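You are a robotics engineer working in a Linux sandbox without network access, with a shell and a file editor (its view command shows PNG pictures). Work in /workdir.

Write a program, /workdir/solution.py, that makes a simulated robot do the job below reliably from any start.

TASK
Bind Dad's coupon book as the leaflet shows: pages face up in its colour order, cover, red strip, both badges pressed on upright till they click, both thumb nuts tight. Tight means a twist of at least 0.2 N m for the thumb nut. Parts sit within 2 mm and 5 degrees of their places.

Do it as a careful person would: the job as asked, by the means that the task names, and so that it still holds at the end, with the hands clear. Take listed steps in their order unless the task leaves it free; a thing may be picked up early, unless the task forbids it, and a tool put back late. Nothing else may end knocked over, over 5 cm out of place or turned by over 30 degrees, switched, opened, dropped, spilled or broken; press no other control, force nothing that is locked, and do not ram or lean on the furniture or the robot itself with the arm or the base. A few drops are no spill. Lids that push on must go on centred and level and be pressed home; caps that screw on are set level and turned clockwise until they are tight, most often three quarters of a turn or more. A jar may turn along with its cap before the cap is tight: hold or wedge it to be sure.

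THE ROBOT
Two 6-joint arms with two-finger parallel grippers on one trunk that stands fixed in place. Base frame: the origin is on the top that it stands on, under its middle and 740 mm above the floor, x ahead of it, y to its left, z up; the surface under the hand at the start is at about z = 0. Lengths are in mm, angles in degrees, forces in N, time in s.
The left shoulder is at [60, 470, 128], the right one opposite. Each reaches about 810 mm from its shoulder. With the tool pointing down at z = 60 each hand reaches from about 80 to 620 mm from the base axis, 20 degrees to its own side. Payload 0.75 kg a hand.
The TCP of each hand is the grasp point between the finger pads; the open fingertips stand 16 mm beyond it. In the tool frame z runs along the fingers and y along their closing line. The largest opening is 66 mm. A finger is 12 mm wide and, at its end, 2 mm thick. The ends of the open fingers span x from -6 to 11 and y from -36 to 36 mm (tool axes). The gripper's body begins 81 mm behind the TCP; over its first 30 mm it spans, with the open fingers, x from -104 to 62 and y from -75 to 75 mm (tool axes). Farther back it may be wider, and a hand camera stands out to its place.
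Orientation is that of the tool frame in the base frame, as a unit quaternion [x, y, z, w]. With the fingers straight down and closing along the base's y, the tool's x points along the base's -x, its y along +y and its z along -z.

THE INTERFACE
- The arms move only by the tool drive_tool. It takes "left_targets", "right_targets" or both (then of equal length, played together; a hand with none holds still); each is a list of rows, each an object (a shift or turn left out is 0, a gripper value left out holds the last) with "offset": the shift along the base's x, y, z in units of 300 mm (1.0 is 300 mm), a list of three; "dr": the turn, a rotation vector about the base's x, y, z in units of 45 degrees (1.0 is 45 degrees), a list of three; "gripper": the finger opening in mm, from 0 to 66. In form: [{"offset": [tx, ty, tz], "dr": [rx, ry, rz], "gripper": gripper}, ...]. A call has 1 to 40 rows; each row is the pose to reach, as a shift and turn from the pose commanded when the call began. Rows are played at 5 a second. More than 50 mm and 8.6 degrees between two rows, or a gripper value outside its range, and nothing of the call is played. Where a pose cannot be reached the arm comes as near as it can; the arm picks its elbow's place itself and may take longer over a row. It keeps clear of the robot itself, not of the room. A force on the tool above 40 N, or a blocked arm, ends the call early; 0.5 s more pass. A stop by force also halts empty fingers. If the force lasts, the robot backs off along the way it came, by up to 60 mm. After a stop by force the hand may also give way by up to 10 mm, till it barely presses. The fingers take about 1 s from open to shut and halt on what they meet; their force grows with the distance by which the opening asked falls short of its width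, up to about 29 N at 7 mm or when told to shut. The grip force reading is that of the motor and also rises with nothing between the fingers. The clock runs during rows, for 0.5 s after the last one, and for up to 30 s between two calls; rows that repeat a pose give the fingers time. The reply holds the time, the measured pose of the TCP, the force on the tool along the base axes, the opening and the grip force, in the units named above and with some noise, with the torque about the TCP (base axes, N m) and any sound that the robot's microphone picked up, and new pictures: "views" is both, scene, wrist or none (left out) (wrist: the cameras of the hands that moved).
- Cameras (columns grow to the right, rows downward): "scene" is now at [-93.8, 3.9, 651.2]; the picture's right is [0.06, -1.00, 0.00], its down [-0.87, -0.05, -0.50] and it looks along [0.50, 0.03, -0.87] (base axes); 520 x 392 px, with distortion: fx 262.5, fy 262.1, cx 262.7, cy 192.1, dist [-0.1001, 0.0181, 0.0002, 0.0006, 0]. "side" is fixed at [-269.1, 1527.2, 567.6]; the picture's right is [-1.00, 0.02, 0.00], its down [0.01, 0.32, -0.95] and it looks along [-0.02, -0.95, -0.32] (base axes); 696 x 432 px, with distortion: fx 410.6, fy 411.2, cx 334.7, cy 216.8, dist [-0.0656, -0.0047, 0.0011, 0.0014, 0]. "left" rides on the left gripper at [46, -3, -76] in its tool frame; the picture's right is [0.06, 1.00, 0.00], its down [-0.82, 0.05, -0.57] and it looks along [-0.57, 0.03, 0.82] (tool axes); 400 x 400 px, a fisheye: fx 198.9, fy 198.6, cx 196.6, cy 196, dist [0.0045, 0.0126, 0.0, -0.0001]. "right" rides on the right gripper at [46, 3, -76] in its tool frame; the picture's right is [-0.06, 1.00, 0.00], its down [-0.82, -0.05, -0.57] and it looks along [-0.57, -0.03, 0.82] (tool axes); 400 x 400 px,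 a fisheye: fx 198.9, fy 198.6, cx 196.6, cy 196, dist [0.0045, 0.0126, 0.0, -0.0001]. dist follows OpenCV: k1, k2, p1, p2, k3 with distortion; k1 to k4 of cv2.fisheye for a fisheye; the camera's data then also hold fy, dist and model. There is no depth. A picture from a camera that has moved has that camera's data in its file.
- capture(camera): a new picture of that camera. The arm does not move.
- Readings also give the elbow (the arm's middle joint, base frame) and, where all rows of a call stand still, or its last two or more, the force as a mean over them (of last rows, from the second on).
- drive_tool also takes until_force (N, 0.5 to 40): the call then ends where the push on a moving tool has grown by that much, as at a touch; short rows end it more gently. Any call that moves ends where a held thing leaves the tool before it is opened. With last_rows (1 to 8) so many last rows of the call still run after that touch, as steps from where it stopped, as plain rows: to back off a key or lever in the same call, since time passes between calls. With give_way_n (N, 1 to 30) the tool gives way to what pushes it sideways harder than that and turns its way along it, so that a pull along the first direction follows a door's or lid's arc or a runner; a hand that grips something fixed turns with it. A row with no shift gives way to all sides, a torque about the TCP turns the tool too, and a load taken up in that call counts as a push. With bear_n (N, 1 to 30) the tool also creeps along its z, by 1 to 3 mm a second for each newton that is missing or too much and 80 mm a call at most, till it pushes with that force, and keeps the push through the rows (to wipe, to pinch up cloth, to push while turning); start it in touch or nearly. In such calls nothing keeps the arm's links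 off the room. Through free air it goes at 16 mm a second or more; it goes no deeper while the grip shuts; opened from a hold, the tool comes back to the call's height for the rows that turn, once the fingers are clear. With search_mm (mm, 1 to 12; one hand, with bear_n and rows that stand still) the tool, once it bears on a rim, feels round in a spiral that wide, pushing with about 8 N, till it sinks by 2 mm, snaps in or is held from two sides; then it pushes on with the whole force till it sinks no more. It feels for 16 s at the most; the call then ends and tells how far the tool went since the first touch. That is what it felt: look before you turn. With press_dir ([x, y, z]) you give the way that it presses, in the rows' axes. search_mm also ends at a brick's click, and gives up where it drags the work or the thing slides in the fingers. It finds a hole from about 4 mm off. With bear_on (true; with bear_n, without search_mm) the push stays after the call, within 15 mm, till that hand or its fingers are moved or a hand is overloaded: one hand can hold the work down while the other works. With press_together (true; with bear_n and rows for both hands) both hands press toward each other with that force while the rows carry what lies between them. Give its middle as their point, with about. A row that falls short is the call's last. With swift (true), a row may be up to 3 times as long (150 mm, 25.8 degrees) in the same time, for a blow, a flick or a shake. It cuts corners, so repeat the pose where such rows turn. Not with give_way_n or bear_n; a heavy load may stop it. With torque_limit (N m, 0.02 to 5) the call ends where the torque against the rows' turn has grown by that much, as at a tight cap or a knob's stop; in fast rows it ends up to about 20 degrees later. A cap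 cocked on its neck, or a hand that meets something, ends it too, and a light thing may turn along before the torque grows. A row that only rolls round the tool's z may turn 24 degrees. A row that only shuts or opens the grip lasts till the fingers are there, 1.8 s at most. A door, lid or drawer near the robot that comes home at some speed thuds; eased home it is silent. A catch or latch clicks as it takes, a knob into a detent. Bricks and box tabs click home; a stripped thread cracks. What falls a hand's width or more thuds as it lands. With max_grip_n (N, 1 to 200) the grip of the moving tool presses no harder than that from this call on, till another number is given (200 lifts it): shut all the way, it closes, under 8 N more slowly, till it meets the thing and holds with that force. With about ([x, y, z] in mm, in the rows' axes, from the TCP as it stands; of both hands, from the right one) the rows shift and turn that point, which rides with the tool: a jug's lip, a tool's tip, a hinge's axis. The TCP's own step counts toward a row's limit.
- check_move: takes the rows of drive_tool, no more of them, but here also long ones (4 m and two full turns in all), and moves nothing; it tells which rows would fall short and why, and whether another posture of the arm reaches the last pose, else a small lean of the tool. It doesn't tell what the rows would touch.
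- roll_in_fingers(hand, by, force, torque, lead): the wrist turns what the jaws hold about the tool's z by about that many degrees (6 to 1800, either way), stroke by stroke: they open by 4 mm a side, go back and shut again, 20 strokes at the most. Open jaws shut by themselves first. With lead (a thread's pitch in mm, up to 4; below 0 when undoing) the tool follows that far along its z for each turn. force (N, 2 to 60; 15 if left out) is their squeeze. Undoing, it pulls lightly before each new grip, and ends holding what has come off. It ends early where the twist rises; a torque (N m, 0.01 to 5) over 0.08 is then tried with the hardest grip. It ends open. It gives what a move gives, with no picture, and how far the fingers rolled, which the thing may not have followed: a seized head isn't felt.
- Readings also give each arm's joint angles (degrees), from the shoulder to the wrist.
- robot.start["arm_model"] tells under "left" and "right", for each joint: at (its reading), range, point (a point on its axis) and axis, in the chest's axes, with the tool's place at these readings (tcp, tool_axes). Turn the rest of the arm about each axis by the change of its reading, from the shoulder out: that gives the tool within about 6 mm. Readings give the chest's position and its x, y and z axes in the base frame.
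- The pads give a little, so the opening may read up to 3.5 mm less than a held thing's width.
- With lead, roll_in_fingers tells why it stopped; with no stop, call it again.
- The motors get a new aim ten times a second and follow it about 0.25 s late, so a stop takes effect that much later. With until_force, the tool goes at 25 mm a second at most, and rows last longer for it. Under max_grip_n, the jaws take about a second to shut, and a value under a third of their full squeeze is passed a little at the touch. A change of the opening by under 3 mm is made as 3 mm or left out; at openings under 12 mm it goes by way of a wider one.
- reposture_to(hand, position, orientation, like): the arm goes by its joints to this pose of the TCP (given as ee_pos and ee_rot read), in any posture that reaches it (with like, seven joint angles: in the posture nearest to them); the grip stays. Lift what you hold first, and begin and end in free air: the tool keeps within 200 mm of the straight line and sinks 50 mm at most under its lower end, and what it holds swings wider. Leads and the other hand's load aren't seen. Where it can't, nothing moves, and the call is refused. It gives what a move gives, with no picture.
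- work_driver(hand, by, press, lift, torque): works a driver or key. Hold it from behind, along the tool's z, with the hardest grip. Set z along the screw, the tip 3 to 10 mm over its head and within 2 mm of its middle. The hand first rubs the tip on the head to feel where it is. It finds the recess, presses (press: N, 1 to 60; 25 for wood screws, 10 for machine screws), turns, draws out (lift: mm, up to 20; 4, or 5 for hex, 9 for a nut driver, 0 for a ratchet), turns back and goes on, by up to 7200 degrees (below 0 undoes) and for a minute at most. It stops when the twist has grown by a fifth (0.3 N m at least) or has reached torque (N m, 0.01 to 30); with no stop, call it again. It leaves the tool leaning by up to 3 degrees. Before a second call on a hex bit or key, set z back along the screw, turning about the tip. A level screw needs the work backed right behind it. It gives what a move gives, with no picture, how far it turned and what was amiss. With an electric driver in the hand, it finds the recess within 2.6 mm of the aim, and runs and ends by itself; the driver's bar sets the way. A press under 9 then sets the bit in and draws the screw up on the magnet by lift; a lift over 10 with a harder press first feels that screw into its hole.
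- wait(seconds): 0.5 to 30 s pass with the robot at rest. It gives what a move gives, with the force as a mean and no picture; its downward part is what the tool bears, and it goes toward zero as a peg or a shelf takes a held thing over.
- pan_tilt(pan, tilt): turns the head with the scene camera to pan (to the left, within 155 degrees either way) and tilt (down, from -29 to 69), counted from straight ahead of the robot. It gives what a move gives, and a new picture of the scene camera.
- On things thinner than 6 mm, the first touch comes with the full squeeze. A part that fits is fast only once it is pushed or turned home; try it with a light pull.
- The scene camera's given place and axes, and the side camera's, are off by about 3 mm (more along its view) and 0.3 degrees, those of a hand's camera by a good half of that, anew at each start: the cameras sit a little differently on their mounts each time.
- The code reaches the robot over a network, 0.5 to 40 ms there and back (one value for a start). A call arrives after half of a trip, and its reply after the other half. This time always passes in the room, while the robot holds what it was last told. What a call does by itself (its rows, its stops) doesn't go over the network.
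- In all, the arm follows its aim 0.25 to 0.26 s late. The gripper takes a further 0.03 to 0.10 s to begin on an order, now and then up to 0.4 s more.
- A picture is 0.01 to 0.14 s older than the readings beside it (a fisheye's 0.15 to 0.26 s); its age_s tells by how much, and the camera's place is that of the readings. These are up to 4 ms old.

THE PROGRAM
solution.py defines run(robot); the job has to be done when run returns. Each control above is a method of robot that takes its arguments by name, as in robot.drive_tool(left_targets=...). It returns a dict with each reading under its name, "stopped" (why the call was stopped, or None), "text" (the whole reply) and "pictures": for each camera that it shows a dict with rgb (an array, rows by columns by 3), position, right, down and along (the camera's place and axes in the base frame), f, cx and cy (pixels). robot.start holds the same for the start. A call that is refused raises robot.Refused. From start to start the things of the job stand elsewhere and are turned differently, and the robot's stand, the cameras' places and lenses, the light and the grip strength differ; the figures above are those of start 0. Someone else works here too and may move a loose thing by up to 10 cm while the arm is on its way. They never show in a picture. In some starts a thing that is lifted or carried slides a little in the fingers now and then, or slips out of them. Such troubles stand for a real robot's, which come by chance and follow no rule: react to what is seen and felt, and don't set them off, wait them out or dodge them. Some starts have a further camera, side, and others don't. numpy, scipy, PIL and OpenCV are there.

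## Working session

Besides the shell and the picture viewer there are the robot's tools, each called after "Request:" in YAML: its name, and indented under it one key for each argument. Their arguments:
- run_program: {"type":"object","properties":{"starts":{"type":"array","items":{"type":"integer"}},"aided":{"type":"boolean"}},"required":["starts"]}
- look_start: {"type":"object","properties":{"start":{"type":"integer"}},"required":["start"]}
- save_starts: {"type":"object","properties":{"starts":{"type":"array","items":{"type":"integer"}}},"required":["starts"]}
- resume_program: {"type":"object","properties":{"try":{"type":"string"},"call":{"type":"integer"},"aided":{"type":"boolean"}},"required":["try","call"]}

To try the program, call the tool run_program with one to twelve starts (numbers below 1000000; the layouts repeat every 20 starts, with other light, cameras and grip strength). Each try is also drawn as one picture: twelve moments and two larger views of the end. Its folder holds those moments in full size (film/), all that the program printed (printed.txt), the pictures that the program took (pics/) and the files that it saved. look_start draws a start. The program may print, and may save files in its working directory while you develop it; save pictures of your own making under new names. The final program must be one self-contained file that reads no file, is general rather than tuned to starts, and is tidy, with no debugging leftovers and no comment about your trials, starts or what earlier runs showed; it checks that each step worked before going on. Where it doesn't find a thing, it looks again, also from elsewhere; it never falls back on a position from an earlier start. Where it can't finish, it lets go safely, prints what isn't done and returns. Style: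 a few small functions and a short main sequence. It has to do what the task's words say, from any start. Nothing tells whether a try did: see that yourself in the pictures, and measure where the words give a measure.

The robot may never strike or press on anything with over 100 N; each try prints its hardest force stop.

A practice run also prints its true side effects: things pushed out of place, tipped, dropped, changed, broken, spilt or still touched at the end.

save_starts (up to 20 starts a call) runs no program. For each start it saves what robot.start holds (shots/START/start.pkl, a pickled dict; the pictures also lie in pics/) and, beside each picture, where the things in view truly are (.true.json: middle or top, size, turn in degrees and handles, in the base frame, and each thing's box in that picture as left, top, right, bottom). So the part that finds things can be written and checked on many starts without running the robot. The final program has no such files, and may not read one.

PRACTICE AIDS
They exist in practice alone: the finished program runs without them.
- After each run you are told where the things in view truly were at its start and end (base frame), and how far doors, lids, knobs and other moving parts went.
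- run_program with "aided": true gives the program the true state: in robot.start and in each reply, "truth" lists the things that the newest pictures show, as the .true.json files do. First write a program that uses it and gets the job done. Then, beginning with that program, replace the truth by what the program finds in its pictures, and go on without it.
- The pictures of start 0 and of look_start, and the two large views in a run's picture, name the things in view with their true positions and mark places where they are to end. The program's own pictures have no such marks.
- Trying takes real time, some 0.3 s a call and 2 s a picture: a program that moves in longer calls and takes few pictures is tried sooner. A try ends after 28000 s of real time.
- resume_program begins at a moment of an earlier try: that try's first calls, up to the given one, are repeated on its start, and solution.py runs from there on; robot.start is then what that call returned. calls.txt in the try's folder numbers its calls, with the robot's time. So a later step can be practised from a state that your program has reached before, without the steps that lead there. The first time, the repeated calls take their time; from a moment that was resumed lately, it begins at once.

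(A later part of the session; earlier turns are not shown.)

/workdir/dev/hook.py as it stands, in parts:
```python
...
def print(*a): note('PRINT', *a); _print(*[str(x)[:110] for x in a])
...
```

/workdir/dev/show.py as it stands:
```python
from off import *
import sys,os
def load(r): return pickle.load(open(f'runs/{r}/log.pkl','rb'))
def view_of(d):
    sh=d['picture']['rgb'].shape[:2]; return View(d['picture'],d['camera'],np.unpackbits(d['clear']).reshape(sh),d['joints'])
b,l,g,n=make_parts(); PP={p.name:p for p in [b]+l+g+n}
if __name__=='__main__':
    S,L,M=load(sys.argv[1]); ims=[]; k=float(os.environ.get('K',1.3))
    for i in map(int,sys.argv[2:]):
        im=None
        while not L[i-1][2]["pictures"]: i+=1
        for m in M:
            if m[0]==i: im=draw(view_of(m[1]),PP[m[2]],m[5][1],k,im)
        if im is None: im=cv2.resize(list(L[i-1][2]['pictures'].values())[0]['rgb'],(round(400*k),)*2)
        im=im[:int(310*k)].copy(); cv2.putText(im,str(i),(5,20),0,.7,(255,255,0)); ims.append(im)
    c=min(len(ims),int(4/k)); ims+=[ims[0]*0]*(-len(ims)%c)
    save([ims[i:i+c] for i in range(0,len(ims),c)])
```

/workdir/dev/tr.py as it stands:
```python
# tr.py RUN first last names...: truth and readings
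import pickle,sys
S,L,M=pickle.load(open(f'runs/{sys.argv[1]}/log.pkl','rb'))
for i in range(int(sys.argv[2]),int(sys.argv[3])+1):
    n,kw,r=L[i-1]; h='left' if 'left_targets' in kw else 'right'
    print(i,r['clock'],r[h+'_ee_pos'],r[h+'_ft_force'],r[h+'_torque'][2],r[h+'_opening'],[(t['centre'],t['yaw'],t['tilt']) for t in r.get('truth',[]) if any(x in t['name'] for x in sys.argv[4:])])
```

Request:
run_program:
  starts: [20,21,22,23,24,25,26,27,28,30,31,32]
  aided: true

```text
start 20: the program ran to its end; ended at 304 s after 143 calls; force stops 0; side effects: none; picture: runs/028_start20/film.png
truly, at the start (base frame, mm): book back board middle [318.0, 81.0, 23.0], turned -31.0 degrees; coupon page middle [339.0, 404.0, 20.0], turned -88.0 degrees; coupon page middle [380.0, 267.0, 20.0], turned 2.0 degrees; coupon page middle [445.0, -281.0, 20.0], turned -90.0 degrees; coupon page middle [249.0, 401.0, 20.0], turned -88.0 degrees; coupon page middle [265.0, -281.0, 20.0], turned -90.0 degrees; coupon page middle [429.0, 408.0, 20.0], turned -88.0 degrees; book front board middle [355.0, -275.0, 22.0], turned -90.0 degrees; spine strip middle [355.0, -168.0, 21.0], turned 0.0 degrees; star badge middle [244.0, 261.0, 11.0], turned -88.0 degrees; thumb nut middle [169.0, -262.0, 7.0], turned 20.0 degrees; heart badge middle [455.0, -117.0, 11.0], turned -90.0 degrees; thumb nut middle [350.0, -117.0, 13.0], turned -90.0 degrees; page tray middle [341.0, 360.0, 9.0], turned -88.0 degrees; cover tray middle [355.0, -230.0, 9.0], turned -90.0 degrees; red t-shirt middle [629.0, 460.0, 35.0], its own corners (two of the hem, then the upper outer ends) [[548.0, 465.0, 2.0], [624.0, 483.0, 1.0], [645.0, 362.0, 1.0], [568.0, 533.0, 3.0]],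 the middle of its top edge [720.0, 407.0, 2.0], 17% lying open
truly, at the end (base frame, mm): book back board middle [229.0, 15.0, 23.0], turned -179.0 degrees; coupon page middle [339.0, 404.0, 20.0], turned -88.0 degrees; coupon page middle [380.0, 267.0, 20.0], turned 2.0 degrees; coupon page middle [445.0, -281.0, 20.0], turned -90.0 degrees; coupon page middle [249.0, 401.0, 20.0], turned -88.0 degrees; coupon page middle [265.0, -281.0, 20.0], turned -90.0 degrees; coupon page middle [429.0, 408.0, 20.0], turned -88.0 degrees; book front board middle [355.0, -275.0, 22.0], turned -90.0 degrees; spine strip middle [355.0, -168.0, 21.0], turned 0.0 degrees; star badge middle [244.0, 261.0, 11.0], turned -88.0 degrees; thumb nut middle [169.0, -262.0, 7.0], turned 20.0 degrees; heart badge middle [455.0, -117.0, 11.0], turned -90.0 degrees; thumb nut middle [350.0, -117.0, 13.0], turned -90.0 degrees; page tray middle [341.0, 360.0, 9.0], turned -88.0 degrees; cover tray middle [355.0, -230.0, 9.0], turned -90.0 degrees; red t-shirt middle [629.0, 460.0, 35.0], its own corners (two of the hem, then the upper outer ends) [[548.0, 465.0, 2.0], [624.0, 483.0, 1.0], [645.0, 362.0, 1.0], [568.0, 533.0, 3.0]], the middle of its top edge [720.0, 407.0, 2.0], 17% lying open
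Not done: back board, red page, orange page, yellow page, green page, blue page, white page, cover, strip, sta

start 21: the program ran to its end; ended at 1759 s after 779 calls; force stops 0; side effects: none; picture: runs/028_start21/film.png
truly, at the start (base frame, mm): book back board middle [250.0, -65.0, 23.0], turned -1.0 degrees; coupon page middle [335.0, 332.0, 20.0], turned -91.0 degrees; coupon page middle [369.0, 193.0, 20.0], turned -1.0 degrees; coupon page middle [433.0, -323.0, 20.0], turned -89.0 degrees; coupon page middle [245.0, 334.0, 20.0], turned -91.0 degrees; coupon page middle [253.0, -327.0, 20.0], turned -89.0 degrees; coupon page middle [425.0, 331.0, 20.0], turned -91.0 degrees; book front board middle [343.0, -319.0, 22.0], turned -89.0 degrees; spine strip middle [340.0, -212.0, 21.0], turned 1.0 degrees; star badge middle [233.0, 195.0, 11.0], turned -91.0 degrees; thumb nut middle [216.0, -192.0, 13.0], turned -51.0 degrees; heart badge middle [439.0, -159.0, 11.0], turned -89.0 degrees; thumb nut middle [334.0, -161.0, 13.0], turned -89.0 degrees; page tray middle [335.0, 288.0, 9.0], turned -91.0 degrees; cover tray middle [341.0, -274.0, 9.0], turned -89.0 degrees; coupon book leaflet middle [622.0, 21.0, 133.0], turned -89.0 degrees
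truly, at the end (base frame, mm): book back board middle [235.0, -29.0, 23.0], turned -172.0 degrees; coupon page middle [235.0, -29.0, 9.0], turned -172.0 degrees; coupon page middle [235.0, -29.0, 12.0], turned -172.0 degrees; coupon page middle [236.0, -29.0, 15.0], turned -172.0 degrees; coupon page middle [235.0, -29.0, 18.0], turned -172.0 degrees; coupon page middle [236.0, -29.0, 21.0], turned -172.0 degrees; coupon page middle [236.0, -28.0, 24.0], turned -172.0 degrees; book front board middle [242.0, -28.0, 30.0], turned -173.0 degrees; spine strip middle [244.0, -47.0, 31.0], turned 8.0 degrees; star badge middle [294.0, -9.0, 34.0], turned -172.0 degrees; thumb nut middle [289.0, -41.0, 41.0], turned -79.0 degrees; heart badge middle [187.0, -23.0, 34.0], turned -171.0 degrees; thumb nut middle [200.0, -54.0, 41.0], turned -92.0 degrees; page tray middle [335.0, 289.0, 9.0], turned -91.0 degrees; cover tray middle [341.0, -274.0, 9.0], turned -89.0 degrees; red t-shirt middle [629.0, 410.0, 35.0], its own corners (two of the hem, then the upper outer ends) [[548.0, 415.0, 2.0], [624.0, 433.0, 1.0], [645.0, 312.0, 1.0], [568.0, 483.0, 3.0]], the middle of its top edge [721.0, 357.0, 2.0], 17% lying open
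truly, parts that move: blue gift mailer front wall turns from 90 (shut) to 0 (open) degrees: 0 at the start, 0 to 0 on the way, 0 at the end
first thumb nut: stopped in row 4 (right hand): the held thing left the tool; the commanded pose is now the me
The book is bound.

start 22: the program ran to its end; ended at 1233 s after 540 calls; force stops 0; side effects: none; picture: runs/028_start22/film.png
truly, at the start (base frame, mm): book back board middle [274.0, -1.0, 23.0], turned 42.0 degrees; coupon page middle [355.0, 364.0, 20.0], turned -90.0 degrees; coupon page middle [391.0, 225.0, 20.0], turned 0.0 degrees; coupon page middle [437.0, -329.0, 20.0], turned -89.0 degrees; coupon page middle [265.0, 364.0, 20.0], turned -90.0 degrees; coupon page middle [257.0, -331.0, 20.0], turned -89.0 degrees; coupon page middle [445.0, 364.0, 20.0], turned -90.0 degrees; book front board middle [347.0, -324.0, 22.0], turned -89.0 degrees; spine strip middle [346.0, -217.0, 21.0], turned 1.0 degrees; star badge middle [255.0, 225.0, 11.0], turned -90.0 degrees; thumb nut middle [166.0, -279.0, 7.0], turned -105.0 degrees; heart badge middle [445.0, -165.0, 11.0], turned -89.0 degrees; thumb nut middle [340.0, -166.0, 13.0], turned -89.0 degrees; page tray middle [355.0, 320.0, 9.0], turned -90.0 degrees; cover tray middle [347.0, -279.0, 9.0], turned -89.0 degrees; coupon book leaflet middle [622.0, 1.0, 133.0], turned -91.0 degrees
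truly, at the end (base frame, mm): book back board middle [237.0, 0.0, 23.0], turned 179.0 degrees; coupon page middle [237.0, 0.0, 9.0], turned 179.0 degrees; coupon page middle [237.0, 0.0, 12.0], turned 179.0 degrees; coupon page middle [237.0, -1.0, 15.0], turned 179.0 degrees; coupon page middle [237.0, 0.0, 18.0], turned 179.0 degrees; coupon page middle [237.0, -1.0, 21.0], turned 179.0 degrees; coupon page middle [237.0, -1.0, 31.0], turned 179.0 degrees; book front board middle [347.0, -324.0, 22.0], turned -89.0 degrees; spine strip middle [346.0, -217.0, 21.0], turned 1.0 degrees; star badge middle [255.0, 225.0, 11.0], turned -90.0 degrees; thumb nut middle [166.0, -279.0, 7.0], turned -105.0 degrees; heart badge middle [445.0, -165.0, 11.0], turned -89.0 degrees; thumb nut middle [340.0, -166.0, 13.0], turned -89.0 degrees; page tray middle [355.0, 320.0, 9.0], turned -90.0 degrees; cover tray middle [347.0, -279.0, 9.0], turned -89.0 degrees; red t-shirt middle [629.0, 410.0, 35.0], its own corners (two of the hem, then the upper outer ends) [[548.0, 415.0, 2.0], [624.0, 433.0, 1.0], [645.0, 312.0, 1.0], [568.0, 483.0, 3.0]], the middle of its top edge [721.0, 357.0, 2.0], 17% lying open
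truly, parts that move: blue gift mailer left front ear turns from 90 (shut) to 0 (open) degrees: -0 at the start, -0 to -0 on the way, -0 at the end
white page: the blue page is not to be seen
white page: the blue page is not to be seen
white page: the blue page is not to be seen
white page: the blue page is not to be seen
Not done: white page, cover, strip, star badge, heart badge, first thumb nut, second thumb nut (the white page

start 23: the program ran to its end; ended at 1041 s after 503 calls; force stops 0; side effects: none; picture: runs/028_start23/film.png
truly, at the start (base frame, mm): book back board middle [239.0, 31.0, 23.0], turned -15.0 degrees; coupon page middle [343.0, 377.0, 20.0], turned -93.0 degrees; coupon page middle [372.0, 236.0, 20.0], turned -3.0 degrees; coupon page middle [437.0, -319.0, 20.0], turned -89.0 degrees; coupon page middle [253.0, 381.0, 20.0], turned -93.0 degrees; coupon page middle [257.0, -323.0, 20.0], turned -89.0 degrees; coupon page middle [433.0, 372.0, 20.0], turned -93.0 degrees; book front board middle [347.0, -315.0, 22.0], turned -89.0 degrees; spine strip middle [345.0, -208.0, 21.0], turned 1.0 degrees; star badge middle [236.0, 243.0, 11.0], turned -93.0 degrees; thumb nut middle [187.0, -311.0, 7.0], turned -114.0 degrees; heart badge middle [444.0, -155.0, 11.0], turned -89.0 degrees; thumb nut middle [339.0, -157.0, 13.0], turned -89.0 degrees; page tray middle [340.0, 333.0, 9.0], turned -93.0 degrees; cover tray middle [346.0, -270.0, 9.0], turned -89.0 degrees; coupon book leaflet middle [620.0, 3.0, 133.0], turned -87.0 degrees
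truly, at the end (base frame, mm): book back board middle [232.0, 8.0, 23.0], turned 179.0 degrees; coupon page middle [231.0, 8.0, 9.0], turned 180.0 degrees; coupon page middle [232.0, 9.0, 12.0], turned 179.0 degrees; coupon page middle [231.0, 8.0, 15.0], turned 180.0 degrees; coupon page middle [231.0, 8.0, 18.0], turned 180.0 degrees; coupon page middle [231.0, 8.0, 21.0], turned 180.0 degrees; coupon page middle [232.0, 8.0, 24.0], turned 179.0 degrees; book front board middle [237.0, 4.0, 43.0], turned 179.0 degrees; spine strip middle [237.0, -1.0, 48.0], turned -1.0 degrees; star badge middle [291.0, 16.0, 41.0], turned 175.0 degrees; thumb nut middle [187.0, -311.0, 7.0], turned -114.0 degrees; heart badge middle [184.0, 17.0, 41.0], turned 174.0 degrees; thumb nut middle [339.0, -158.0, 13.0], turned -89.0 degrees; page tray middle [340.0, 333.0, 9.0], turned -93.0 degrees; cover tray middle [346.0, -271.0, 9.0], turned -89.0 degrees; red t-shirt middle [629.0, 410.0, 35.0], its own corners (two of the hem, then the upper outer ends) [[548.0, 415.0, 2.0], [624.0, 433.0, 1.0], [645.0, 312.0, 1.0], [568.0, 483.0, 3.0]], the middle of its top edge [721.0, 357.0, 2.0], 17% lying open
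truly, parts that move: blue gift mailer left front ear turns from 90 (shut) to 0 (open) degrees: -0 at the start, -0 to -0 on the way, -0 at the end
heart badge: the book has moved
heart badge: the book has moved
heart badge: the book has moved
heart badge: the book has moved
Not done: heart badge, first thumb nut, second thumb nut (the heart badge does not get into its place).

start 24: the program ran to its end; ended at 390 s after 169 calls; force stops 0; side effects: none; picture: runs/028_start24/film.png
truly, at the start (base frame, mm): book back board middle [269.0, 91.0, 23.0], turned 26.0 degrees; coupon page middle [355.0, 367.0, 20.0], turned -90.0 degrees; coupon page middle [392.0, 228.0, 20.0], turned 0.0 degrees; coupon page middle [440.0, -316.0, 20.0], turned -91.0 degrees; coupon page middle [265.0, 366.0, 20.0], turned -90.0 degrees; coupon page middle [260.0, -313.0, 20.0], turned -91.0 degrees; coupon page middle [445.0, 368.0, 20.0], turned -90.0 degrees; book front board middle [350.0, -308.0, 22.0], turned -91.0 degrees; spine strip middle [352.0, -202.0, 21.0], turned -1.0 degrees; star badge middle [256.0, 227.0, 11.0], turned -90.0 degrees; thumb nut middle [240.0, -173.0, 13.0], turned -5.0 degrees; heart badge middle [453.0, -153.0, 11.0], turned -91.0 degrees; thumb nut middle [349.0, -150.0, 13.0], turned -91.0 degrees; cover tray middle [351.0, -263.0, 9.0], turned -91.0 degrees; page tray middle [355.0, 323.0, 9.0], turned -90.0 degrees; coupon book leaflet middle [615.0, 20.0, 133.0], turned -90.0 degrees
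truly, at the end (base frame, mm): book back board middle [228.0, 16.0, 23.0], turned -180.0 degrees; coupon page middle [352.0, 372.0, 20.0], turned -89.0 degrees; coupon page middle [392.0, 228.0, 20.0], turned 0.0 degrees; coupon page middle [440.0, -316.0, 20.0], turned -91.0 degrees; coupon page middle [265.0, 366.0, 20.0], turned -90.0 degrees; coupon page middle [260.0, -313.0, 20.0], turned -91.0 degrees; coupon page middle [445.0, 368.0, 20.0], turned -90.0 degrees; book front board middle [350.0, -308.0, 22.0], turned -91.0 degrees; spine strip middle [352.0, -202.0, 21.0], turned -1.0 degrees; star badge middle [256.0, 227.0, 11.0], turned -90.0 degrees; thumb nut middle [240.0, -173.0, 13.0], turned -5.0 degrees; heart badge middle [453.0, -153.0, 11.0], turned -91.0 degrees; thumb nut middle [349.0, -150.0, 13.0], turned -91.0 degrees; page tray middle [355.0, 323.0, 9.0], turned -90.0 degrees; cover tray middle [351.0, -263.0, 9.0], turned -91.0 degrees; red t-shirt middle [629.0, 410.0, 35.0], its own corners (two of the hem, then the upper outer ends) [[548.0, 415.0, 2.0], [624.0, 433.0, 1.0], [645.0, 312.0, 1.0], [568.0, 483.0, 3.0]], the middle of its top edge [721.0, 357.0, 2.0], 17% lying open
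red page: the book has moved
red page: the book has moved
red page: the book has moved
red page: the book has moved
red page: the book has moved
Not done: red page, orange page, yellow page, green page, blue page, white page, cover, strip, star badge, hea

start 25: the program ran to its end; ended at 1305 s after 574 calls; force stops 0; side effects: none; picture: runs/028_start25/film.png
truly, at the start (base frame, mm): book back board middle [269.0, -111.0, 23.0], turned 163.0 degrees; coupon page middle [350.0, 271.0, 20.0], turned -87.0 degrees; coupon page middle [392.0, 134.0, 20.0], turned 3.0 degrees; coupon page middle [448.0, -431.0, 20.0], turned -90.0 degrees; coupon page middle [260.0, 268.0, 20.0], turned -87.0 degrees; coupon page middle [268.0, -432.0, 20.0], turned -90.0 degrees; coupon page middle [440.0, 275.0, 20.0], turned -87.0 degrees; book front board middle [358.0, -425.0, 22.0], turned -90.0 degrees; spine strip middle [357.0, -318.0, 21.0], turned 0.0 degrees; star badge middle [256.0, 128.0, 11.0], turned -87.0 degrees; thumb nut middle [242.0, -272.0, 13.0], turned -115.0 degrees; heart badge middle [457.0, -267.0, 11.0], turned -90.0 degrees; thumb nut middle [352.0, -268.0, 13.0], turned -90.0 degrees; page tray middle [352.0, 228.0, 9.0], turned -87.0 degrees; cover tray middle [358.0, -380.0, 9.0], turned -90.0 degrees; coupon book leaflet middle [620.0, -68.0, 133.0], turned -89.0 degrees
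truly, at the end (base frame, mm): book back board middle [220.0, -31.0, 23.0], turned 180.0 degrees; coupon page middle [221.0, -32.0, 9.0], turned 180.0 degrees; coupon page middle [221.0, -32.0, 12.0], turned 180.0 degrees; coupon page middle [221.0, -31.0, 15.0], turned 180.0 degrees; coupon page middle [221.0, -31.0, 18.0], turned 180.0 degrees; coupon page middle [221.0, -32.0, 21.0], turned 179.0 degrees; coupon page middle [222.0, -31.0, 40.0], turned 178.0 degrees; book front board middle [358.0, -425.0, 22.0], turned -90.0 degrees; spine strip middle [357.0, -319.0, 21.0], turned 0.0 degrees; star badge middle [256.0, 128.0, 11.0], turned -87.0 degrees; thumb nut middle [242.0, -272.0, 13.0], turned -115.0 degrees; heart badge middle [457.0, -267.0, 11.0], turned -90.0 degrees; thumb nut middle [352.0, -268.0, 13.0], turned -90.0 degrees; cover tray middle [358.0, -381.0, 9.0], turned -90.0 degrees; page tray middle [352.0, 228.0, 9.0], turned -87.0 degrees; napkin middle [642.0, -423.0, 22.0], its own corners [[614.0, -323.0, 1.0], [655.0, -447.0, 1.0], [661.0, -528.0, 1.0], [585.0, -359.0, 1.0]], 24% lying open
white page: the blue page is not to be seen
white page: the blue page is not to be seen
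white page: the blue page is not to be seen
white page: the blue page is not to be seen
Not done: white page, cover, strip, star badge, heart badge, first thumb nut, second thumb nut (the white page

start 26: the program ran to its end; ended at 1993 s after 921 calls; force stops 0; side effects: none; picture: runs/028_start26/film.png
truly, at the start (base frame, mm): book back board middle [280.0, 50.0, 23.0], turned 152.0 degrees; coupon page middle [340.0, 348.0, 20.0], turned -88.0 degrees; coupon page middle [380.0, 211.0, 20.0], turned 2.0 degrees; coupon page middle [445.0, -331.0, 20.0], turned -90.0 degrees; coupon page middle [250.0, 346.0, 20.0], turned -88.0 degrees; coupon page middle [265.0, -331.0, 20.0], turned -90.0 degrees; coupon page middle [430.0, 351.0, 20.0], turned -88.0 degrees; book front board middle [355.0, -325.0, 22.0], turned -90.0 degrees; spine strip middle [355.0, -218.0, 21.0], turned 0.0 degrees; star badge middle [244.0, 206.0, 11.0], turned -88.0 degrees; thumb nut middle [232.0, -166.0, 13.0], turned -41.0 degrees; heart badge middle [455.0, -167.0, 11.0], turned -90.0 degrees; thumb nut middle [350.0, -167.0, 13.0], turned -90.0 degrees; page tray middle [341.0, 304.0, 9.0], turned -88.0 degrees; cover tray middle [355.0, -280.0, 9.0], turned -90.0 degrees; coupon book leaflet middle [623.0, 54.0, 133.0], turned -89.0 degrees
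truly, at the end (base frame, mm): book back board middle [216.0, -61.0, 23.0], turned 149.0 degrees; coupon page middle [216.0, -61.0, 9.0], turned 149.0 degrees; coupon page middle [216.0, -61.0, 12.0], turned 149.0 degrees; coupon page middle [216.0, -60.0, 15.0], turned 149.0 degrees; coupon page middle [216.0, -60.0, 18.0], turned 149.0 degrees; coupon page middle [216.0, -60.0, 21.0], turned 149.0 degrees; coupon page middle [216.0, -60.0, 24.0], turned 149.0 degrees; book front board middle [221.0, -63.0, 30.0], turned 149.0 degrees; spine strip middle [210.0, -80.0, 31.0], turned -31.0 degrees; star badge middle [273.0, -81.0, 34.0], turned 148.0 degrees; thumb nut middle [249.0, -104.0, 41.0], turned -67.0 degrees; heart badge middle [181.0, -25.0, 34.0], turned 149.0 degrees; thumb nut middle [172.0, -57.0, 41.0], turned -169.0 degrees; page tray middle [341.0, 304.0, 9.0], turned -88.0 degrees; cover tray middle [355.0, -281.0, 9.0], turned -90.0 degrees; red t-shirt middle [629.0, 410.0, 35.0], its own corners (two of the hem, then the upper outer ends) [[548.0, 415.0, 2.0], [624.0, 433.0, 1.0], [645.0, 312.0, 1.0], [568.0, 483.0, 3.0]], the middle of its top edge [721.0, 357.0, 2.0], 17% lying open
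truly, parts that move: blue gift mailer front wall turns from 90 (shut) to 0 (open) degrees: 0 at the start, 0 to 0 on the way, 0 at the end
star badge: the book has moved
second thumb nut: the fingers missed the second thumb nut
second thumb nut: [289.  15. 208.] is out of the right arm's reach
second thumb nut: [289.  15. 208.] is out of the right arm's reach
second thumb nut: [289.  15. 208.] is out of the right arm's reach
second thumb nut: [289.  15. 208.] is out of the right arm's reach
Not done: second thumb nut (the second thumb nut does not get into its place).

start 27: the program ran to its end; ended at 1929 s after 904 calls; force stops 1, the hardest at 43 N; side effects: none; picture: runs/028_start27/film.png
truly, at the start (base frame, mm): book back board middle [305.0, -111.0, 23.0], turned 139.0 degrees; coupon page middle [341.0, 257.0, 20.0], turned -100.0 degrees; coupon page middle [352.0, 114.0, 20.0], turned -10.0 degrees; coupon page middle [440.0, -435.0, 20.0], turned -91.0 degrees; coupon page middle [253.0, 273.0, 20.0], turned -100.0 degrees; coupon page middle [260.0, -432.0, 20.0], turned -91.0 degrees; coupon page middle [430.0, 241.0, 20.0], turned -100.0 degrees; book front board middle [350.0, -428.0, 22.0], turned -91.0 degrees; spine strip middle [351.0, -321.0, 21.0], turned -1.0 degrees; star badge middle [218.0, 138.0, 11.0], turned -100.0 degrees; thumb nut middle [292.0, -281.0, 13.0], turned -173.0 degrees; heart badge middle [452.0, -271.0, 11.0], turned -91.0 degrees; thumb nut middle [347.0, -269.0, 13.0], turned -91.0 degrees; page tray middle [333.0, 214.0, 9.0], turned -100.0 degrees; cover tray middle [351.0, -383.0, 9.0], turned -91.0 degrees; coupon book leaflet middle [619.0, -105.0, 133.0], turned -89.0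 degrees
truly, at the end (base frame, mm): book back board middle [258.0, -184.0, 33.0], turned -107.0 degrees; coupon page middle [258.0, -185.0, 19.0], turned -107.0 degrees; coupon page middle [257.0, -184.0, 22.0], turned -107.0 degrees; coupon page middle [258.0, -184.0, 25.0], turned -107.0 degrees; coupon page middle [259.0, -184.0, 28.0], turned -107.0 degrees; coupon page middle [259.0, -184.0, 31.0], turned -107.0 degrees; coupon page middle [259.0, -183.0, 34.0], turned -107.0 degrees; book front board middle [260.0, -176.0, 39.0], turned -107.0 degrees; spine strip middle [279.0, -183.0, 40.0], turned 73.0 degrees; star badge middle [265.0, -121.0, 35.0], turned -107.0 degrees; thumb nut middle [267.0, -224.0, 60.0], turned -143.0 degrees; heart badge middle [233.0, -223.0, 50.0], turned -107.0 degrees; thumb nut middle [293.0, -139.0, 44.0], turned -23.0 degrees; cover tray middle [352.0, -381.0, 9.0], turned -91.0 degrees; page tray middle [332.0, 248.0, 9.0], turned -104.0 degrees; red t-shirt middle [629.0, 310.0, 35.0], its own corners (two of the hem, then the upper outer ends) [[548.0, 315.0, 2.0], [624.0, 333.0, 1.0], [645.0, 212.0, 1.0], [568.0, 383.0, 3.0]], the middle of its top edge [721.0, 257.0, 2.0], 17% lying open
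truly, parts that move: blue gift mailer right front ear turns from 90 (shut) to 0 (open) degrees: -0 at the start, -0 to -0 on the way, -0 at the end; blue gift mailer left front ear turns from 90 (shut) to 0 (open) degrees: -0 at the start, -0 to -0 on the way, -0 at the end; blue gift mailer front wall turns from 90 (shut) to 0 (open) degrees: 0 at the start, 0 to 0 on the way, 0 at the end; blue gift mailer right inner wall turns from 90 (shut) to 0 (open) degrees: 0 at the start, 0 to 0 on the way, 0 at the end
second thumb nut: the book has moved
second thumb nut: the strip is not to be seen
second thumb nut: the book has moved
second thumb nut: the book has moved
second thumb nut: the book has moved
Not done: second thumb nut (the second thumb nut does not get into its place).

start 28: the program ran to its end; ended at 1608 s after 725 calls; force stops 0; side effects: none; picture: runs/028_start28/film.png
truly, at the start (base frame, mm): book back board middle [377.0, 4.0, 23.0], turned -47.0 degrees; coupon page middle [334.0, 357.0, 20.0], turned -97.0 degrees; coupon page middle [354.0, 215.0, 20.0], turned -7.0 degrees; coupon page middle [445.0, -331.0, 20.0], turned -90.0 degrees; coupon page middle [245.0, 368.0, 20.0], turned -97.0 degrees; coupon page middle [265.0, -331.0, 20.0], turned -90.0 degrees; coupon page middle [424.0, 347.0, 20.0], turned -97.0 degrees; book front board middle [355.0, -325.0, 22.0], turned -90.0 degrees; spine strip middle [355.0, -218.0, 21.0], turned 0.0 degrees; star badge middle [219.0, 231.0, 11.0], turned -97.0 degrees; thumb nut middle [296.0, -165.0, 13.0], turned 30.0 degrees; heart badge middle [455.0, -167.0, 11.0], turned -90.0 degrees; thumb nut middle [350.0, -167.0, 13.0], turned -90.0 degrees; cover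 tray middle [355.0, -280.0, 9.0], turned -90.0 degrees; page tray middle [329.0, 313.0, 9.0], turned -97.0 degrees; coupon book leaflet middle [615.0, 20.0, 133.0], turned -90.0 degrees
truly, at the end (base frame, mm): book back board middle [347.0, -42.0, 23.0], turned 9.0 degrees; coupon page middle [346.0, -41.0, 10.0], turned 9.0 degrees; coupon page middle [346.0, -41.0, 12.0], turned 9.0 degrees; coupon page middle [347.0, -41.0, 15.0], turned 9.0 degrees; coupon page middle [347.0, -42.0, 18.0], turned 9.0 degrees; coupon page middle [347.0, -42.0, 21.0], turned 9.0 degrees; coupon page middle [346.0, -43.0, 24.0], turned 9.0 degrees; book front board middle [341.0, -43.0, 30.0], turned 8.0 degrees; spine strip middle [338.0, -24.0, 31.0], turned -171.0 degrees; star badge middle [290.0, -63.0, 34.0], turned 8.0 degrees; thumb nut middle [294.0, -30.0, 41.0], turned -165.0 degrees; heart badge middle [397.0, -47.0, 34.0], turned 10.0 degrees; thumb nut middle [350.0, -167.0, 13.0], turned -90.0 degrees; page tray middle [329.0, 313.0, 9.0], turned -97.0 degrees; cover tray middle [355.0, -280.0, 9.0], turned -90.0 degrees; red t-shirt middle [629.0, 410.0, 35.0], its own corners (two of the hem, then the upper outer ends) [[548.0, 415.0, 2.0], [624.0, 433.0, 1.0], [645.0, 312.0, 1.0], [568.0, 483.0, 3.0]], the middle of its top edge [721.0, 357.0, 2.0], 17% lying open
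first thumb nut: [450. -27. 127.] is out of the left arm's reach
first thumb nut: the fingers missed the first thumb nut
first thumb nut: [452.  -5. 128.] is out of the left arm's reach
first thumb nut: the fingers missed the first thumb nut
first thumb nut: the fingers missed the first thumb nut
Not done: first thumb nut, second thumb nut (the first thumb nut does not get into its place).

start 30: the program ran to its end; ended at 1725 s after 787 calls; force stops 0; side effects: none; picture: runs/028_start30/film.png
truly, at the start (base frame, mm): book back board middle [363.0, 100.0, 23.0], turned 11.0 degrees; coupon page middle [340.0, 409.0, 20.0], turned -100.0 degrees; coupon page middle [352.0, 266.0, 20.0], turned -10.0 degrees; coupon page middle [445.0, -281.0, 20.0], turned -90.0 degrees; coupon page middle [251.0, 424.0, 20.0], turned -100.0 degrees; coupon page middle [265.0, -281.0, 20.0], turned -90.0 degrees; coupon page middle [429.0, 393.0, 20.0], turned -100.0 degrees; book front board middle [355.0, -275.0, 22.0], turned -90.0 degrees; spine strip middle [355.0, -168.0, 21.0], turned 0.0 degrees; star badge middle [218.0, 289.0, 11.0], turned -100.0 degrees; thumb nut middle [169.0, -253.0, 7.0], turned 175.0 degrees; heart badge middle [455.0, -117.0, 11.0], turned -90.0 degrees; thumb nut middle [350.0, -117.0, 13.0], turned -90.0 degrees; page tray middle [333.0, 365.0, 9.0], turned -100.0 degrees; cover tray middle [355.0, -230.0, 9.0], turned -90.0 degrees; coupon book leaflet middle [615.0, 70.0, 133.0], turned -90.0 degrees
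truly, at the end (base frame, mm): book back board middle [248.0, 4.0, 23.0], turned 161.0 degrees; coupon page middle [248.0, 3.0, 9.0], turned 161.0 degrees; coupon page middle [248.0, 3.0, 12.0], turned 161.0 degrees; coupon page middle [248.0, 3.0, 15.0], turned 161.0 degrees; coupon page middle [248.0, 3.0, 18.0], turned 161.0 degrees; coupon page middle [249.0, 4.0, 21.0], turned 160.0 degrees; coupon page middle [248.0, 4.0, 24.0], turned 160.0 degrees; book front board middle [255.0, 2.0, 30.0], turned 160.0 degrees; spine strip middle [247.0, -17.0, 31.0], turned -20.0 degrees; star badge middle [309.0, -5.0, 34.0], turned 161.0 degrees; thumb nut middle [290.0, -31.0, 41.0], turned 154.0 degrees; heart badge middle [208.0, 32.0, 34.0], turned 161.0 degrees; thumb nut middle [204.0, -2.0, 41.0], turned 31.0 degrees; page tray middle [333.0, 365.0, 9.0], turned -100.0 degrees; cover tray middle [355.0, -230.0, 9.0], turned -90.0 degrees; red t-shirt middle [629.0, 460.0, 35.0], its own corners (two of the hem, then the upper outer ends) [[548.0, 465.0, 2.0], [624.0, 483.0, 1.0], [645.0, 362.0, 1.0], [568.0, 533.0, 3.0]], the middle of its top edge [720.0, 407.0, 2.0], 17% lying open
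truly, parts that move: blue gift mailer left front ear turns from 90 (shut) to 0 (open) degrees: -0 at the start, -0 to -0 on the way, -0 at the end; blue gift mailer left back ear turns from 90 (shut) to 0 (open) degrees: 0 at the start, 0 to 0 on the way, 0 at the end
The book is bound.

start 31: the program ran to its end; ended at 2126 s after 983 calls; force stops 1, the hardest at 40 N; side effects: none; picture: runs/028_start31/film.png
truly, at the start (base frame, mm): book back board middle [297.0, -17.0, 23.0], turned -172.0 degrees; coupon page middle [340.0, 357.0, 20.0], turned -87.0 degrees; coupon page middle [384.0, 220.0, 20.0], turned 3.0 degrees; coupon page middle [445.0, -331.0, 20.0], turned -90.0 degrees; coupon page middle [250.0, 352.0, 20.0], turned -87.0 degrees; coupon page middle [265.0, -331.0, 20.0], turned -90.0 degrees; coupon page middle [430.0, 362.0, 20.0], turned -87.0 degrees; book front board middle [355.0, -325.0, 22.0], turned -90.0 degrees; spine strip middle [355.0, -218.0, 21.0], turned 0.0 degrees; star badge middle [248.0, 213.0, 11.0], turned -87.0 degrees; thumb nut middle [292.0, -167.0, 13.0], turned 168.0 degrees; heart badge middle [455.0, -167.0, 11.0], turned -90.0 degrees; thumb nut middle [350.0, -167.0, 13.0], turned -90.0 degrees; cover tray middle [355.0, -280.0, 9.0], turned -90.0 degrees; page tray middle [343.0, 313.0, 9.0], turned -87.0 degrees; coupon book leaflet middle [621.0, 4.0, 133.0], turned -89.0 degrees
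truly, at the end (base frame, mm): book back board middle [253.0, -12.0, 23.0], turned 166.0 degrees; coupon page middle [253.0, -12.0, 9.0], turned 165.0 degrees; coupon page middle [252.0, -12.0, 12.0], turned 165.0 degrees; coupon page middle [253.0, -13.0, 15.0], turned 166.0 degrees; coupon page middle [253.0, -13.0, 18.0], turned 166.0 degrees; coupon page middle [253.0, -12.0, 21.0], turned 166.0 degrees; coupon page middle [253.0, -12.0, 24.0], turned 166.0 degrees; book front board middle [258.0, -13.0, 30.0], turned 166.0 degrees; spine strip middle [254.0, -33.0, 31.0], turned -15.0 degrees; star badge middle [314.0, -15.0, 34.0], turned 165.0 degrees; thumb nut middle [210.0, -21.0, 41.0], turned -67.0 degrees; heart badge middle [209.0, 11.0, 34.0], turned 166.0 degrees; thumb nut middle [297.0, -44.0, 41.0], turned -123.0 degrees; page tray middle [343.0, 314.0, 9.0], turned -87.0 degrees; cover tray middle [355.0, -280.0, 9.0], turned -90.0 degrees; red t-shirt middle [629.0, 410.0, 35.0], its own corners (two of the hem, then the upper outer ends) [[548.0, 415.0, 2.0], [624.0, 433.0, 1.0], [645.0, 312.0, 1.0], [568.0, 483.0, 3.0]], the middle of its top edge [721.0, 357.0, 2.0], 17% lying open
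truly, parts that move: blue gift mailer front wall turns from 90 (shut) to 0 (open) degrees: 0 at the start, 0 to 0 on the way, 0 at the end; blue gift mailer right front ear turns from 90 (shut) to 0 (open) degrees: -0 at the start, -0 to -0 on the way, -0 at the end
star badge: the book has moved
heart badge: stopped in row 4 (right hand): the force on the tool passed its limit at 40 N (the readings are f
second thumb nut: the book has moved
The book is bound.

start 32: the program ran to its end; ended at 1189 s after 566 calls; force stops 0; side effects: none; picture: runs/028_start32/film.png
truly, at the start (base frame, mm): book back board middle [282.0, 6.0, 23.0], turned 163.0 degrees; coupon page middle [340.0, 351.0, 20.0], turned -91.0 degrees; coupon page middle [375.0, 212.0, 20.0], turned -1.0 degrees; coupon page middle [445.0, -331.0, 20.0], turned -90.0 degrees; coupon page middle [250.0, 352.0, 20.0], turned -91.0 degrees; coupon page middle [265.0, -331.0, 20.0], turned -90.0 degrees; coupon page middle [430.0, 350.0, 20.0], turned -91.0 degrees; book front board middle [355.0, -325.0, 22.0], turned -90.0 degrees; spine strip middle [355.0, -218.0, 21.0], turned 0.0 degrees; star badge middle [239.0, 213.0, 11.0], turned -91.0 degrees; thumb nut middle [294.0, -164.0, 13.0], turned 28.0 degrees; heart badge middle [455.0, -167.0, 11.0], turned -90.0 degrees; thumb nut middle [350.0, -167.0, 13.0], turned -90.0 degrees; page tray middle [340.0, 307.0, 9.0], turned -91.0 degrees; cover tray middle [355.0, -280.0, 9.0], turned -90.0 degrees; coupon book leaflet middle [618.0, 28.0, 133.0], turned -90.0 degrees
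truly, at the end (base frame, mm): book back board middle [233.0, 8.0, 23.0], turned -180.0 degrees; coupon page middle [233.0, 8.0, 9.0], turned -180.0 degrees; coupon page middle [233.0, 8.0, 12.0], turned -180.0 degrees; coupon page middle [232.0, 7.0, 15.0], turned -180.0 degrees; coupon page middle [233.0, 8.0, 18.0], turned -180.0 degrees; coupon page middle [233.0, 8.0, 21.0], turned 180.0 degrees; coupon page middle [234.0, 9.0, 24.0], turned 180.0 degrees; book front board middle [238.0, 8.0, 29.0], turned -180.0 degrees; spine strip middle [238.0, -5.0, 42.0], turned 4.0 degrees; star badge middle [292.0, 20.0, 33.0], turned 180.0 degrees; thumb nut middle [294.0, -164.0, 13.0], turned 28.0 degrees; heart badge middle [184.0, 19.0, 33.0], turned 167.0 degrees; thumb nut middle [350.0, -167.0, 13.0], turned -90.0 degrees; page tray middle [340.0, 307.0, 9.0], turned -91.0 degrees; cover tray middle [355.0, -280.0, 9.0], turned -90.0 degrees; red t-shirt middle [629.0, 410.0, 35.0], its own corners (two of the hem, then the upper outer ends) [[548.0, 415.0, 2.0], [624.0, 433.0, 1.0], [645.0, 312.0, 1.0], [568.0, 483.0, 3.0]], the middle of its top edge [721.0, 357.0, 2.0], 17% lying open
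truly, parts that move: blue gift mailer front wall turns from 90 (shut) to 0 (open) degrees: 0 at the start, 0 to 0 on the way, 0 at the end
heart badge: the book has moved
heart badge: the book has moved
heart badge: the book has moved
heart badge: the book has moved
Not done: heart badge, first thumb nut, second thumb nut (the heart badge does not get into its place).
```

```bash
cd /workdir; n() { grep -v -E "settle|bear" runs/028_start$1/notes.txt | cut -c1-150; }; n 20 | sed -n '/CHECKPOINT 0/,$p' | head -22; echo; n 24 | grep -B6 -m1 "book has moved"; echo; n 22 | sed -n '/CHECKPOINT 6/,$p' | head -32
```

```text
34 CHECKPOINT 0
34 ===== back board left 49.6
36   see back board 0.75 0.91 [315.14  79.62   8.37  -1.    -1.63 -31.1 ] [ 1.14 -0.38  0.37 -1.38 -1.3  -1.11]
38   see back board 0.87 0.96 [317.72  78.32   9.22   0.66   1.69 -31.06] [ 2.58 -1.3   0.85  1.07  1.43  0.03]
38  measured back board 0.89 [317.51  78.41   9.04] -31.18 [-1.62 -0.41]
38   facing [[1.29, 1.07], [0.0, 0.0]]
38  SEATED? back board [ 88.51  62.41   1.04   2.25  -0.06 148.81]
40   see back board 0.81 0.96 [317.71  78.64   9.48  -0.05   1.29 -31.25] [ 0.2   0.23  0.44 -0.2  -0.36 -0.07]
42    sink 13.26 -0.3 3.4
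44  gripped back board 57.1 [ 0.16 -1.65  5.39 -0.03 -0.17  0.05]
47   held back board 0.94 [-1.13  0.02  4.91  0.13 -1.56 -0.25]
52   see back board 0.88 0.97 [ 232.7    16.67    9.61   -2.61   -1.9  -179.93] [ 2.35 -0.11 -0.19 -1.21  1.66 -0.1 ]
54   see back board 0.87 0.98 [ 232.81   16.81    9.78   -3.17   -0.06 -179.74] [ 0.11  0.14  0.16 -0.04  2.02  0.21]
54  measured back board 0.95 [232.78  16.75   9.69] -179.89 [1.9  0.61]
54   facing [[1.09, 1.02], [0.0, 0.0]]
54  SEATED? back board [ 3.78  0.75  1.69 -0.61  1.9   0.12]
54 ===== back board left 134.9
56   see back board 0.87 0.97 [ 232.11   16.71    9.65   -2.6    -2.71 -179.82] [-0.67 -0.04 -0.04 -1.73  1.66  0.03]
58   see back board 0.86 0.97 [ 232.76   16.76   10.06   -2.92   -0.42 -179.8 ] [ 0.65  0.05  0.41 -0.27  1.86  0.06]
58  measured back board 0.95 [232.6   16.76   9.93] -179.88 [1.95 1.23]
58   facing [[1.03, 1.0], [0.0, 0.0]]
58  SEATED? back board [ 3.6   0.76  1.93 -1.23  1.95  0.15]

60   see red page 0.86 0.97 [354.2  372.89  19.89   0.11   0.08 -89.74] [ 0.46 -0.5  -1.09  0.12 -0.02 -0.1 ]
63    sink 19.22 1.14 4.1
64    sink 3.71 -0.38 4.9
66  gripped red page 57.0 [ 1.02  0.05  8.95  0.14  0.14 -0.23]
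69   held red page 0.95 [ 1.41  0.72  9.11  0.01  0.5  -0.25]
69   see back board 0.14 0.35 [ 228.09   23.34    7.67    0.02    0.01 -169.05] [-1.37 13.67  0.02  0.   -0.01 11.21]
69 PRINT red page: the book has moved

219 CHECKPOINT 6
219 ===== white page left 427.7
222   see blue page 0.81 0.97 [237.23   0.76  23.25   0.34   0.4  178.67] [-2.13 -1.83  0.29 -0.25  0.22 -0.78]
224   see blue page 0.83 0.97 [237.45   0.6   23.05   0.06  -0.48 178.56] [ 0.22 -0.16 -0.2   0.31  0.04 -0.11]
224  measured blue page 0.96 [237.44   0.69  23.24] 178.62 [0.37 0.05]
224   facing [[97.73, 87.44], [12.07, 10.54]]
226   see white page 0.84 0.96 [442.86 368.04  21.37  -0.46  -0.07  89.76] [ 2.86  0.04  0.37 -0.25 -0.33  2.76]
228   see white page 0.86 0.97 [442.52 367.69  21.58  -0.49  -1.57  89.6 ] [-0.35 -0.35  0.21  0.69 -1.32 -0.16]
228  measured white page 0.97 [442.73 367.79  21.38] 89.72 [ 0.28 -0.68]
228   facing [[17.44, 30.13], [142.31, 130.17]]
228  SEATED? white page [205.29 367.1   -4.86   0.     0.    91.1 ]
230   see white page 0.83 0.96 [442.83 367.77  21.4    0.18   0.05 -90.49] [ 0.1  -0.02  0.03  0.14 -0.08 -0.21]
232    sink 17.67 0.69 4.7
233    sink 3.2 0.23 3.4
235  gripped white page 56.8 [-0.24  2.09  8.9   0.39  0.42 -0.28]
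238   held white page 0.93 [-0.11  0.    9.2   0.8   0.39 -0.12]
238   see blue page 0.31 0.95 [237.13   0.63  23.15   0.02  -0.   178.72] [-0.31 -0.06 -0.09  0.    0.01  0.1 ]
244    sink 7.75 -1.25 0.2
245    sink 6.93 5.67 10.6
246   held white page 0.98 [-0.15  0.1   9.11  0.67  0.16 -0.1 ]
246  PROBE white page [ 0.31 -1.82 -0.66 -0.13 -0.25 -0.25]
249   held white page 0.96 [-0.08 -0.05  4.05  0.59  1.82 -0.17]
249   see blue page 0.34 0.95 [237.46  -0.54  23.2   -0.01  -0.   178.81] [ 0.33 -1.17  0.05 -0.   -0.02  0.09]
255    sink 9.06 0.06 2.1
257   held white page 0.96 [-0.13  0.02  3.95  0.55  1.73 -0.16]
257  PROBE white page [-0.59  0.33 -7.45 -0.12  0.25  0.07]
257    sink 14.11 0.22 3.0
258    sink 4.31 4.42 7.5
259    sink 2.6 7.02 14.2
263   see white page 0.61 0.97 [236.88  -0.95  32.18   7.6   -0.35 178.51] [-0.58 -0.42  5.97  0.28  4.87 -0.14]
265   see white page 0.8 0.97 [237.56  -1.17  32.06   7.77   0.89 178.41] [ 0.67 -0.22 -0.11 -0.51  4.99 -0.09]
265  measured white page 0.97 [237.46  -1.07  32.27] 178.63 [5.47 0.13]
```

```bash
cd /workdir; n() { grep -v -E "settle|facing|  see" runs/028_start$1/notes.txt | cut -c1-130; }; n 22 | awk '$1>=265 && $1<=320'; python3 dev/tr.py 028_start22 255 280 xx | cut -c1-100 >/dev/null; python3 - <<'EOF'
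import pickle
S,L,M=pickle.load(open('runs/028_start22/log.pkl','rb'))
for i in range(255,280):
    r=L[i-1][2]; t=[t for t in r['truth'] if 'page' in t['name'] and 'tray' not in t['name'] and t['centre'][2]>22.5]
    print(i,r['left_ee_pos'],r['left_ft_force'],r['left_opening'],[(x['centre'],x['yaw'],x['tilt']) for x in t])
EOF
grep -h " cal " runs/028_start*/notes.txt | cut -c1-30 | tr '\n' ' '; python3 dev/show.py 028_start24 69; cp v/a.png v/b.png; python3 dev/show.py 028_start22 263 265; python3 -c "
import cv2,numpy as np
a=cv2.imread('v/a.png');b=cv2.imread('v/b.png');cv2.imwrite('v/a.png',np.hstack([b[:,:520],a[:,:1040]]))"
```

```text
265  measured white page 0.97 [237.46  -1.07  32.27] 178.63 [5.47 0.13]
265  SEATED? white page [ 0.   -0.53  6.07 -0.01  5.48 -0.17]
268    sink 5.61 -0.39 3.5
269    sink 1.71 1.33 6.7
270    sink 1.61 2.94 9.7
271    sink 1.61 4.54 13.4
272    bear 11 [-2.7, 9.2, 5.5] [236.59 -19.19  34.02]
273    bear 3 [-5.0, 12.5, 0.1] [236.69 -18.96  34.12]
278  measured white page 0.97 [237.96  -1.91  32.24] 178.56 [ 5.47 -0.01]
278  SEATED? white page [ 0.5  -1.37  6.03  0.13  5.48 -0.25]
283    sink 4.12 -1.88 -0.3
284    sink 3.11 1.23 4.2
285    sink 1.61 2.84 6.8
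286    bear 11 [1.9, -7.1, 15.2] [236.82 -21.47  33.74]
287    bear 3 [-2.7, 5.4, 0.0] [236.98 -21.5   33.83]
292  measured white page 0.97 [237.93  -2.25  32.32] 178.64 [5.52 0.09]
292  SEATED? white page [ 0.47 -1.71  6.12  0.03  5.53 -0.17]
295    sink 7.08 1.08 3.4
297    bear 11 [-3.5, 9.1, 9.4] [238.38 -20.94  33.73]
298    bear 3 [-4.5, 10.9, 1.7] [238.35 -20.84  33.83]
299  SEATED? white page [ 0.47 -1.71  6.12  0.03  5.53 -0.17]
299 ===== white page right 501.8
310 SEARCH blue page 0.24 [245.46  -8.54  23.     0.     0.     0.  ]
320 SEARCH blue page 0.25 [ 338. -314.   23.    0.    0.  -90.]
255 [239.7, -2.2, 63.6] [-1.2, 1.6, 2.1] 56.8 [([236.0, 1.0, 50.0], 179.0, 1)]
256 [239.4, -2.0, 54.7] [0.7, -1.5, 3.4] 56.8 [([236.0, 1.0, 41.0], 179.0, 1)]
257 [239.4, -2.0, 54.7] [0.5, -1.5, 3.0] 56.8 [([236.0, 1.0, 41.0], 179.0, 1)]
258 [239.8, -2.7, 44.9] [0.7, -0.8, 7.5] 56.8 [([236.0, 0.0, 32.0], 179.0, 4)]
259 [239.9, -3.0, 43.2] [2.5, -5.2, 14.2] 56.8 [([236.0, 0.0, 31.0], 179.0, 5)]
260 [240.0, -3.0, 43.3] [-1.6, 2.6, -0.9] 65.9 [([236.0, 0.0, 31.0], 179.0, 5)]
261 [241.0, -4.1, 66.3] [1.5, -3.5, -4.8] 65.9 [([236.0, 0.0, 31.0], 179.0, 5)]
262 [240.5, -38.9, 98.7] [-5.3, 16.2, -3.0] 65.9 [([236.0, 0.0, 31.0], 179.0, 5)]
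263 [240.4, -39.0, 98.7] [-5.0, 10.1, -0.8] 65.9 [([236.0, 0.0, 31.0], 179.0, 5)]
264 [250.0, -2.7, 100.8] [6.9, -16.8, -0.4] 65.9 [([236.0, 0.0, 31.0], 179.0, 5)]
265 [250.1, -2.7, 100.8] [6.5, -15.8, -0.1] 65.9 [([236.0, 0.0, 31.0], 179.0, 5)]
266 [238.4, -20.3, 69.9] [0.9, -1.0, 4.0] 0.0 [([236.0, 0.0, 31.0], 179.0, 5)]
267 [238.8, -21.0, 55.1] [0.1, -2.0, 3.5] 0.0 [([236.0, 0.0, 31.0], 179.0, 5)]
268 [239.2, -20.3, 53.9] [-0.1, -1.4, 3.5] 0.0 [([236.0, 0.0, 31.0], 179.0, 5)]
269 [239.1, -20.4, 50.0] [1.3, -3.6, 6.7] 0.0 [([236.0, 0.0, 31.0], 179.0, 5)]
270 [239.2, -20.6, 49.9] [0.0, -2.2, 9.7] 0.0 [([236.0, 0.0, 31.0], 179.0, 5)]
271 [239.3, -20.9, 49.9] [2.5, -5.4, 13.4] 0.0 [([237.0, 0.0, 31.0], 179.0, 5)]
272 [239.4, -20.8, 50.0] [-2.7, 9.2, 5.5] 0.0 [([237.0, -1.0, 31.0], 179.0, 5)]
273 [239.5, -20.6, 50.1] [-5.0, 12.5, 0.1] 0.0 [([237.0, -1.0, 31.0], 179.0, 5)]
274 [242.0, -24.6, 81.3] [0.9, -2.7, -6.4] 0.0 [([237.0, -1.0, 31.0], 179.0, 5)]
275 [241.8, -37.9, 97.6] [-5.1, 15.4, -2.7] 65.9 [([237.0, -1.0, 31.0], 179.0, 5)]
276 [241.8, -37.9, 97.6] [-4.9, 16.0, -2.9] 65.9 [([237.0, -1.0, 31.0], 179.0, 5)]
277 [249.9, -3.4, 100.7] [7.1, -16.8, 0.2] 65.9 [([237.0, -1.0, 31.0], 179.0, 5)]
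278 [249.9, -3.4, 100.7] [6.3, -15.7, 0.9] 65.9 [([237.0, -1.0, 31.0], 179.0, 5)]
279 [239.5, -21.5, 69.4] [1.1, -1.6, 3.9] 0.0 [([237.0, -1.0, 31.0], 179.0, 5)]
17 cal left 24 1241 0.95 [-5.1 33 cal right 28 1290 0.98 [-0. 17 cal left 24 1141 0.94 [-1.0 33 cal right 28 1361 0.99 [ 1. 17 cal left 24 1167 0.97 [ 0.4 33 cal right 25 1197 0.98 [-6. 17 cal left 23 1180 0.96 [ 1.6 33 cal right 26 1184 0.97 [ 2. 17 cal left 22 1068 0.91 [ 2.3 33 cal right 25 1040 0.98 [-1. 17 cal left 23 1195 0.92 [ 6.9 33 cal right 26 1331 0.95 [ 0. 17 cal left 25 1315 0.92 [ 2.9 33 cal right 25 1139 0.99 [ 3. 17 cal left 25 1306 0.96 [ 1.4 33 cal right 24 1099 0.98 [ 3. 17 cal left 24 1086 0.93 [-3.3 33 cal right 27 1233 0.99 [-0. 17 cal left 22 1008 0.96 [ 3.2 33 cal right 23 919 0.99 [ 0.0 17 cal left 23 1063 0.93 [ 2.1 33 cal right 26 1222 0.93 [ 1. 17 cal left 24 1217 0.97 [-2.9 33 cal right 26 1239 0.95 [ 0. 
```

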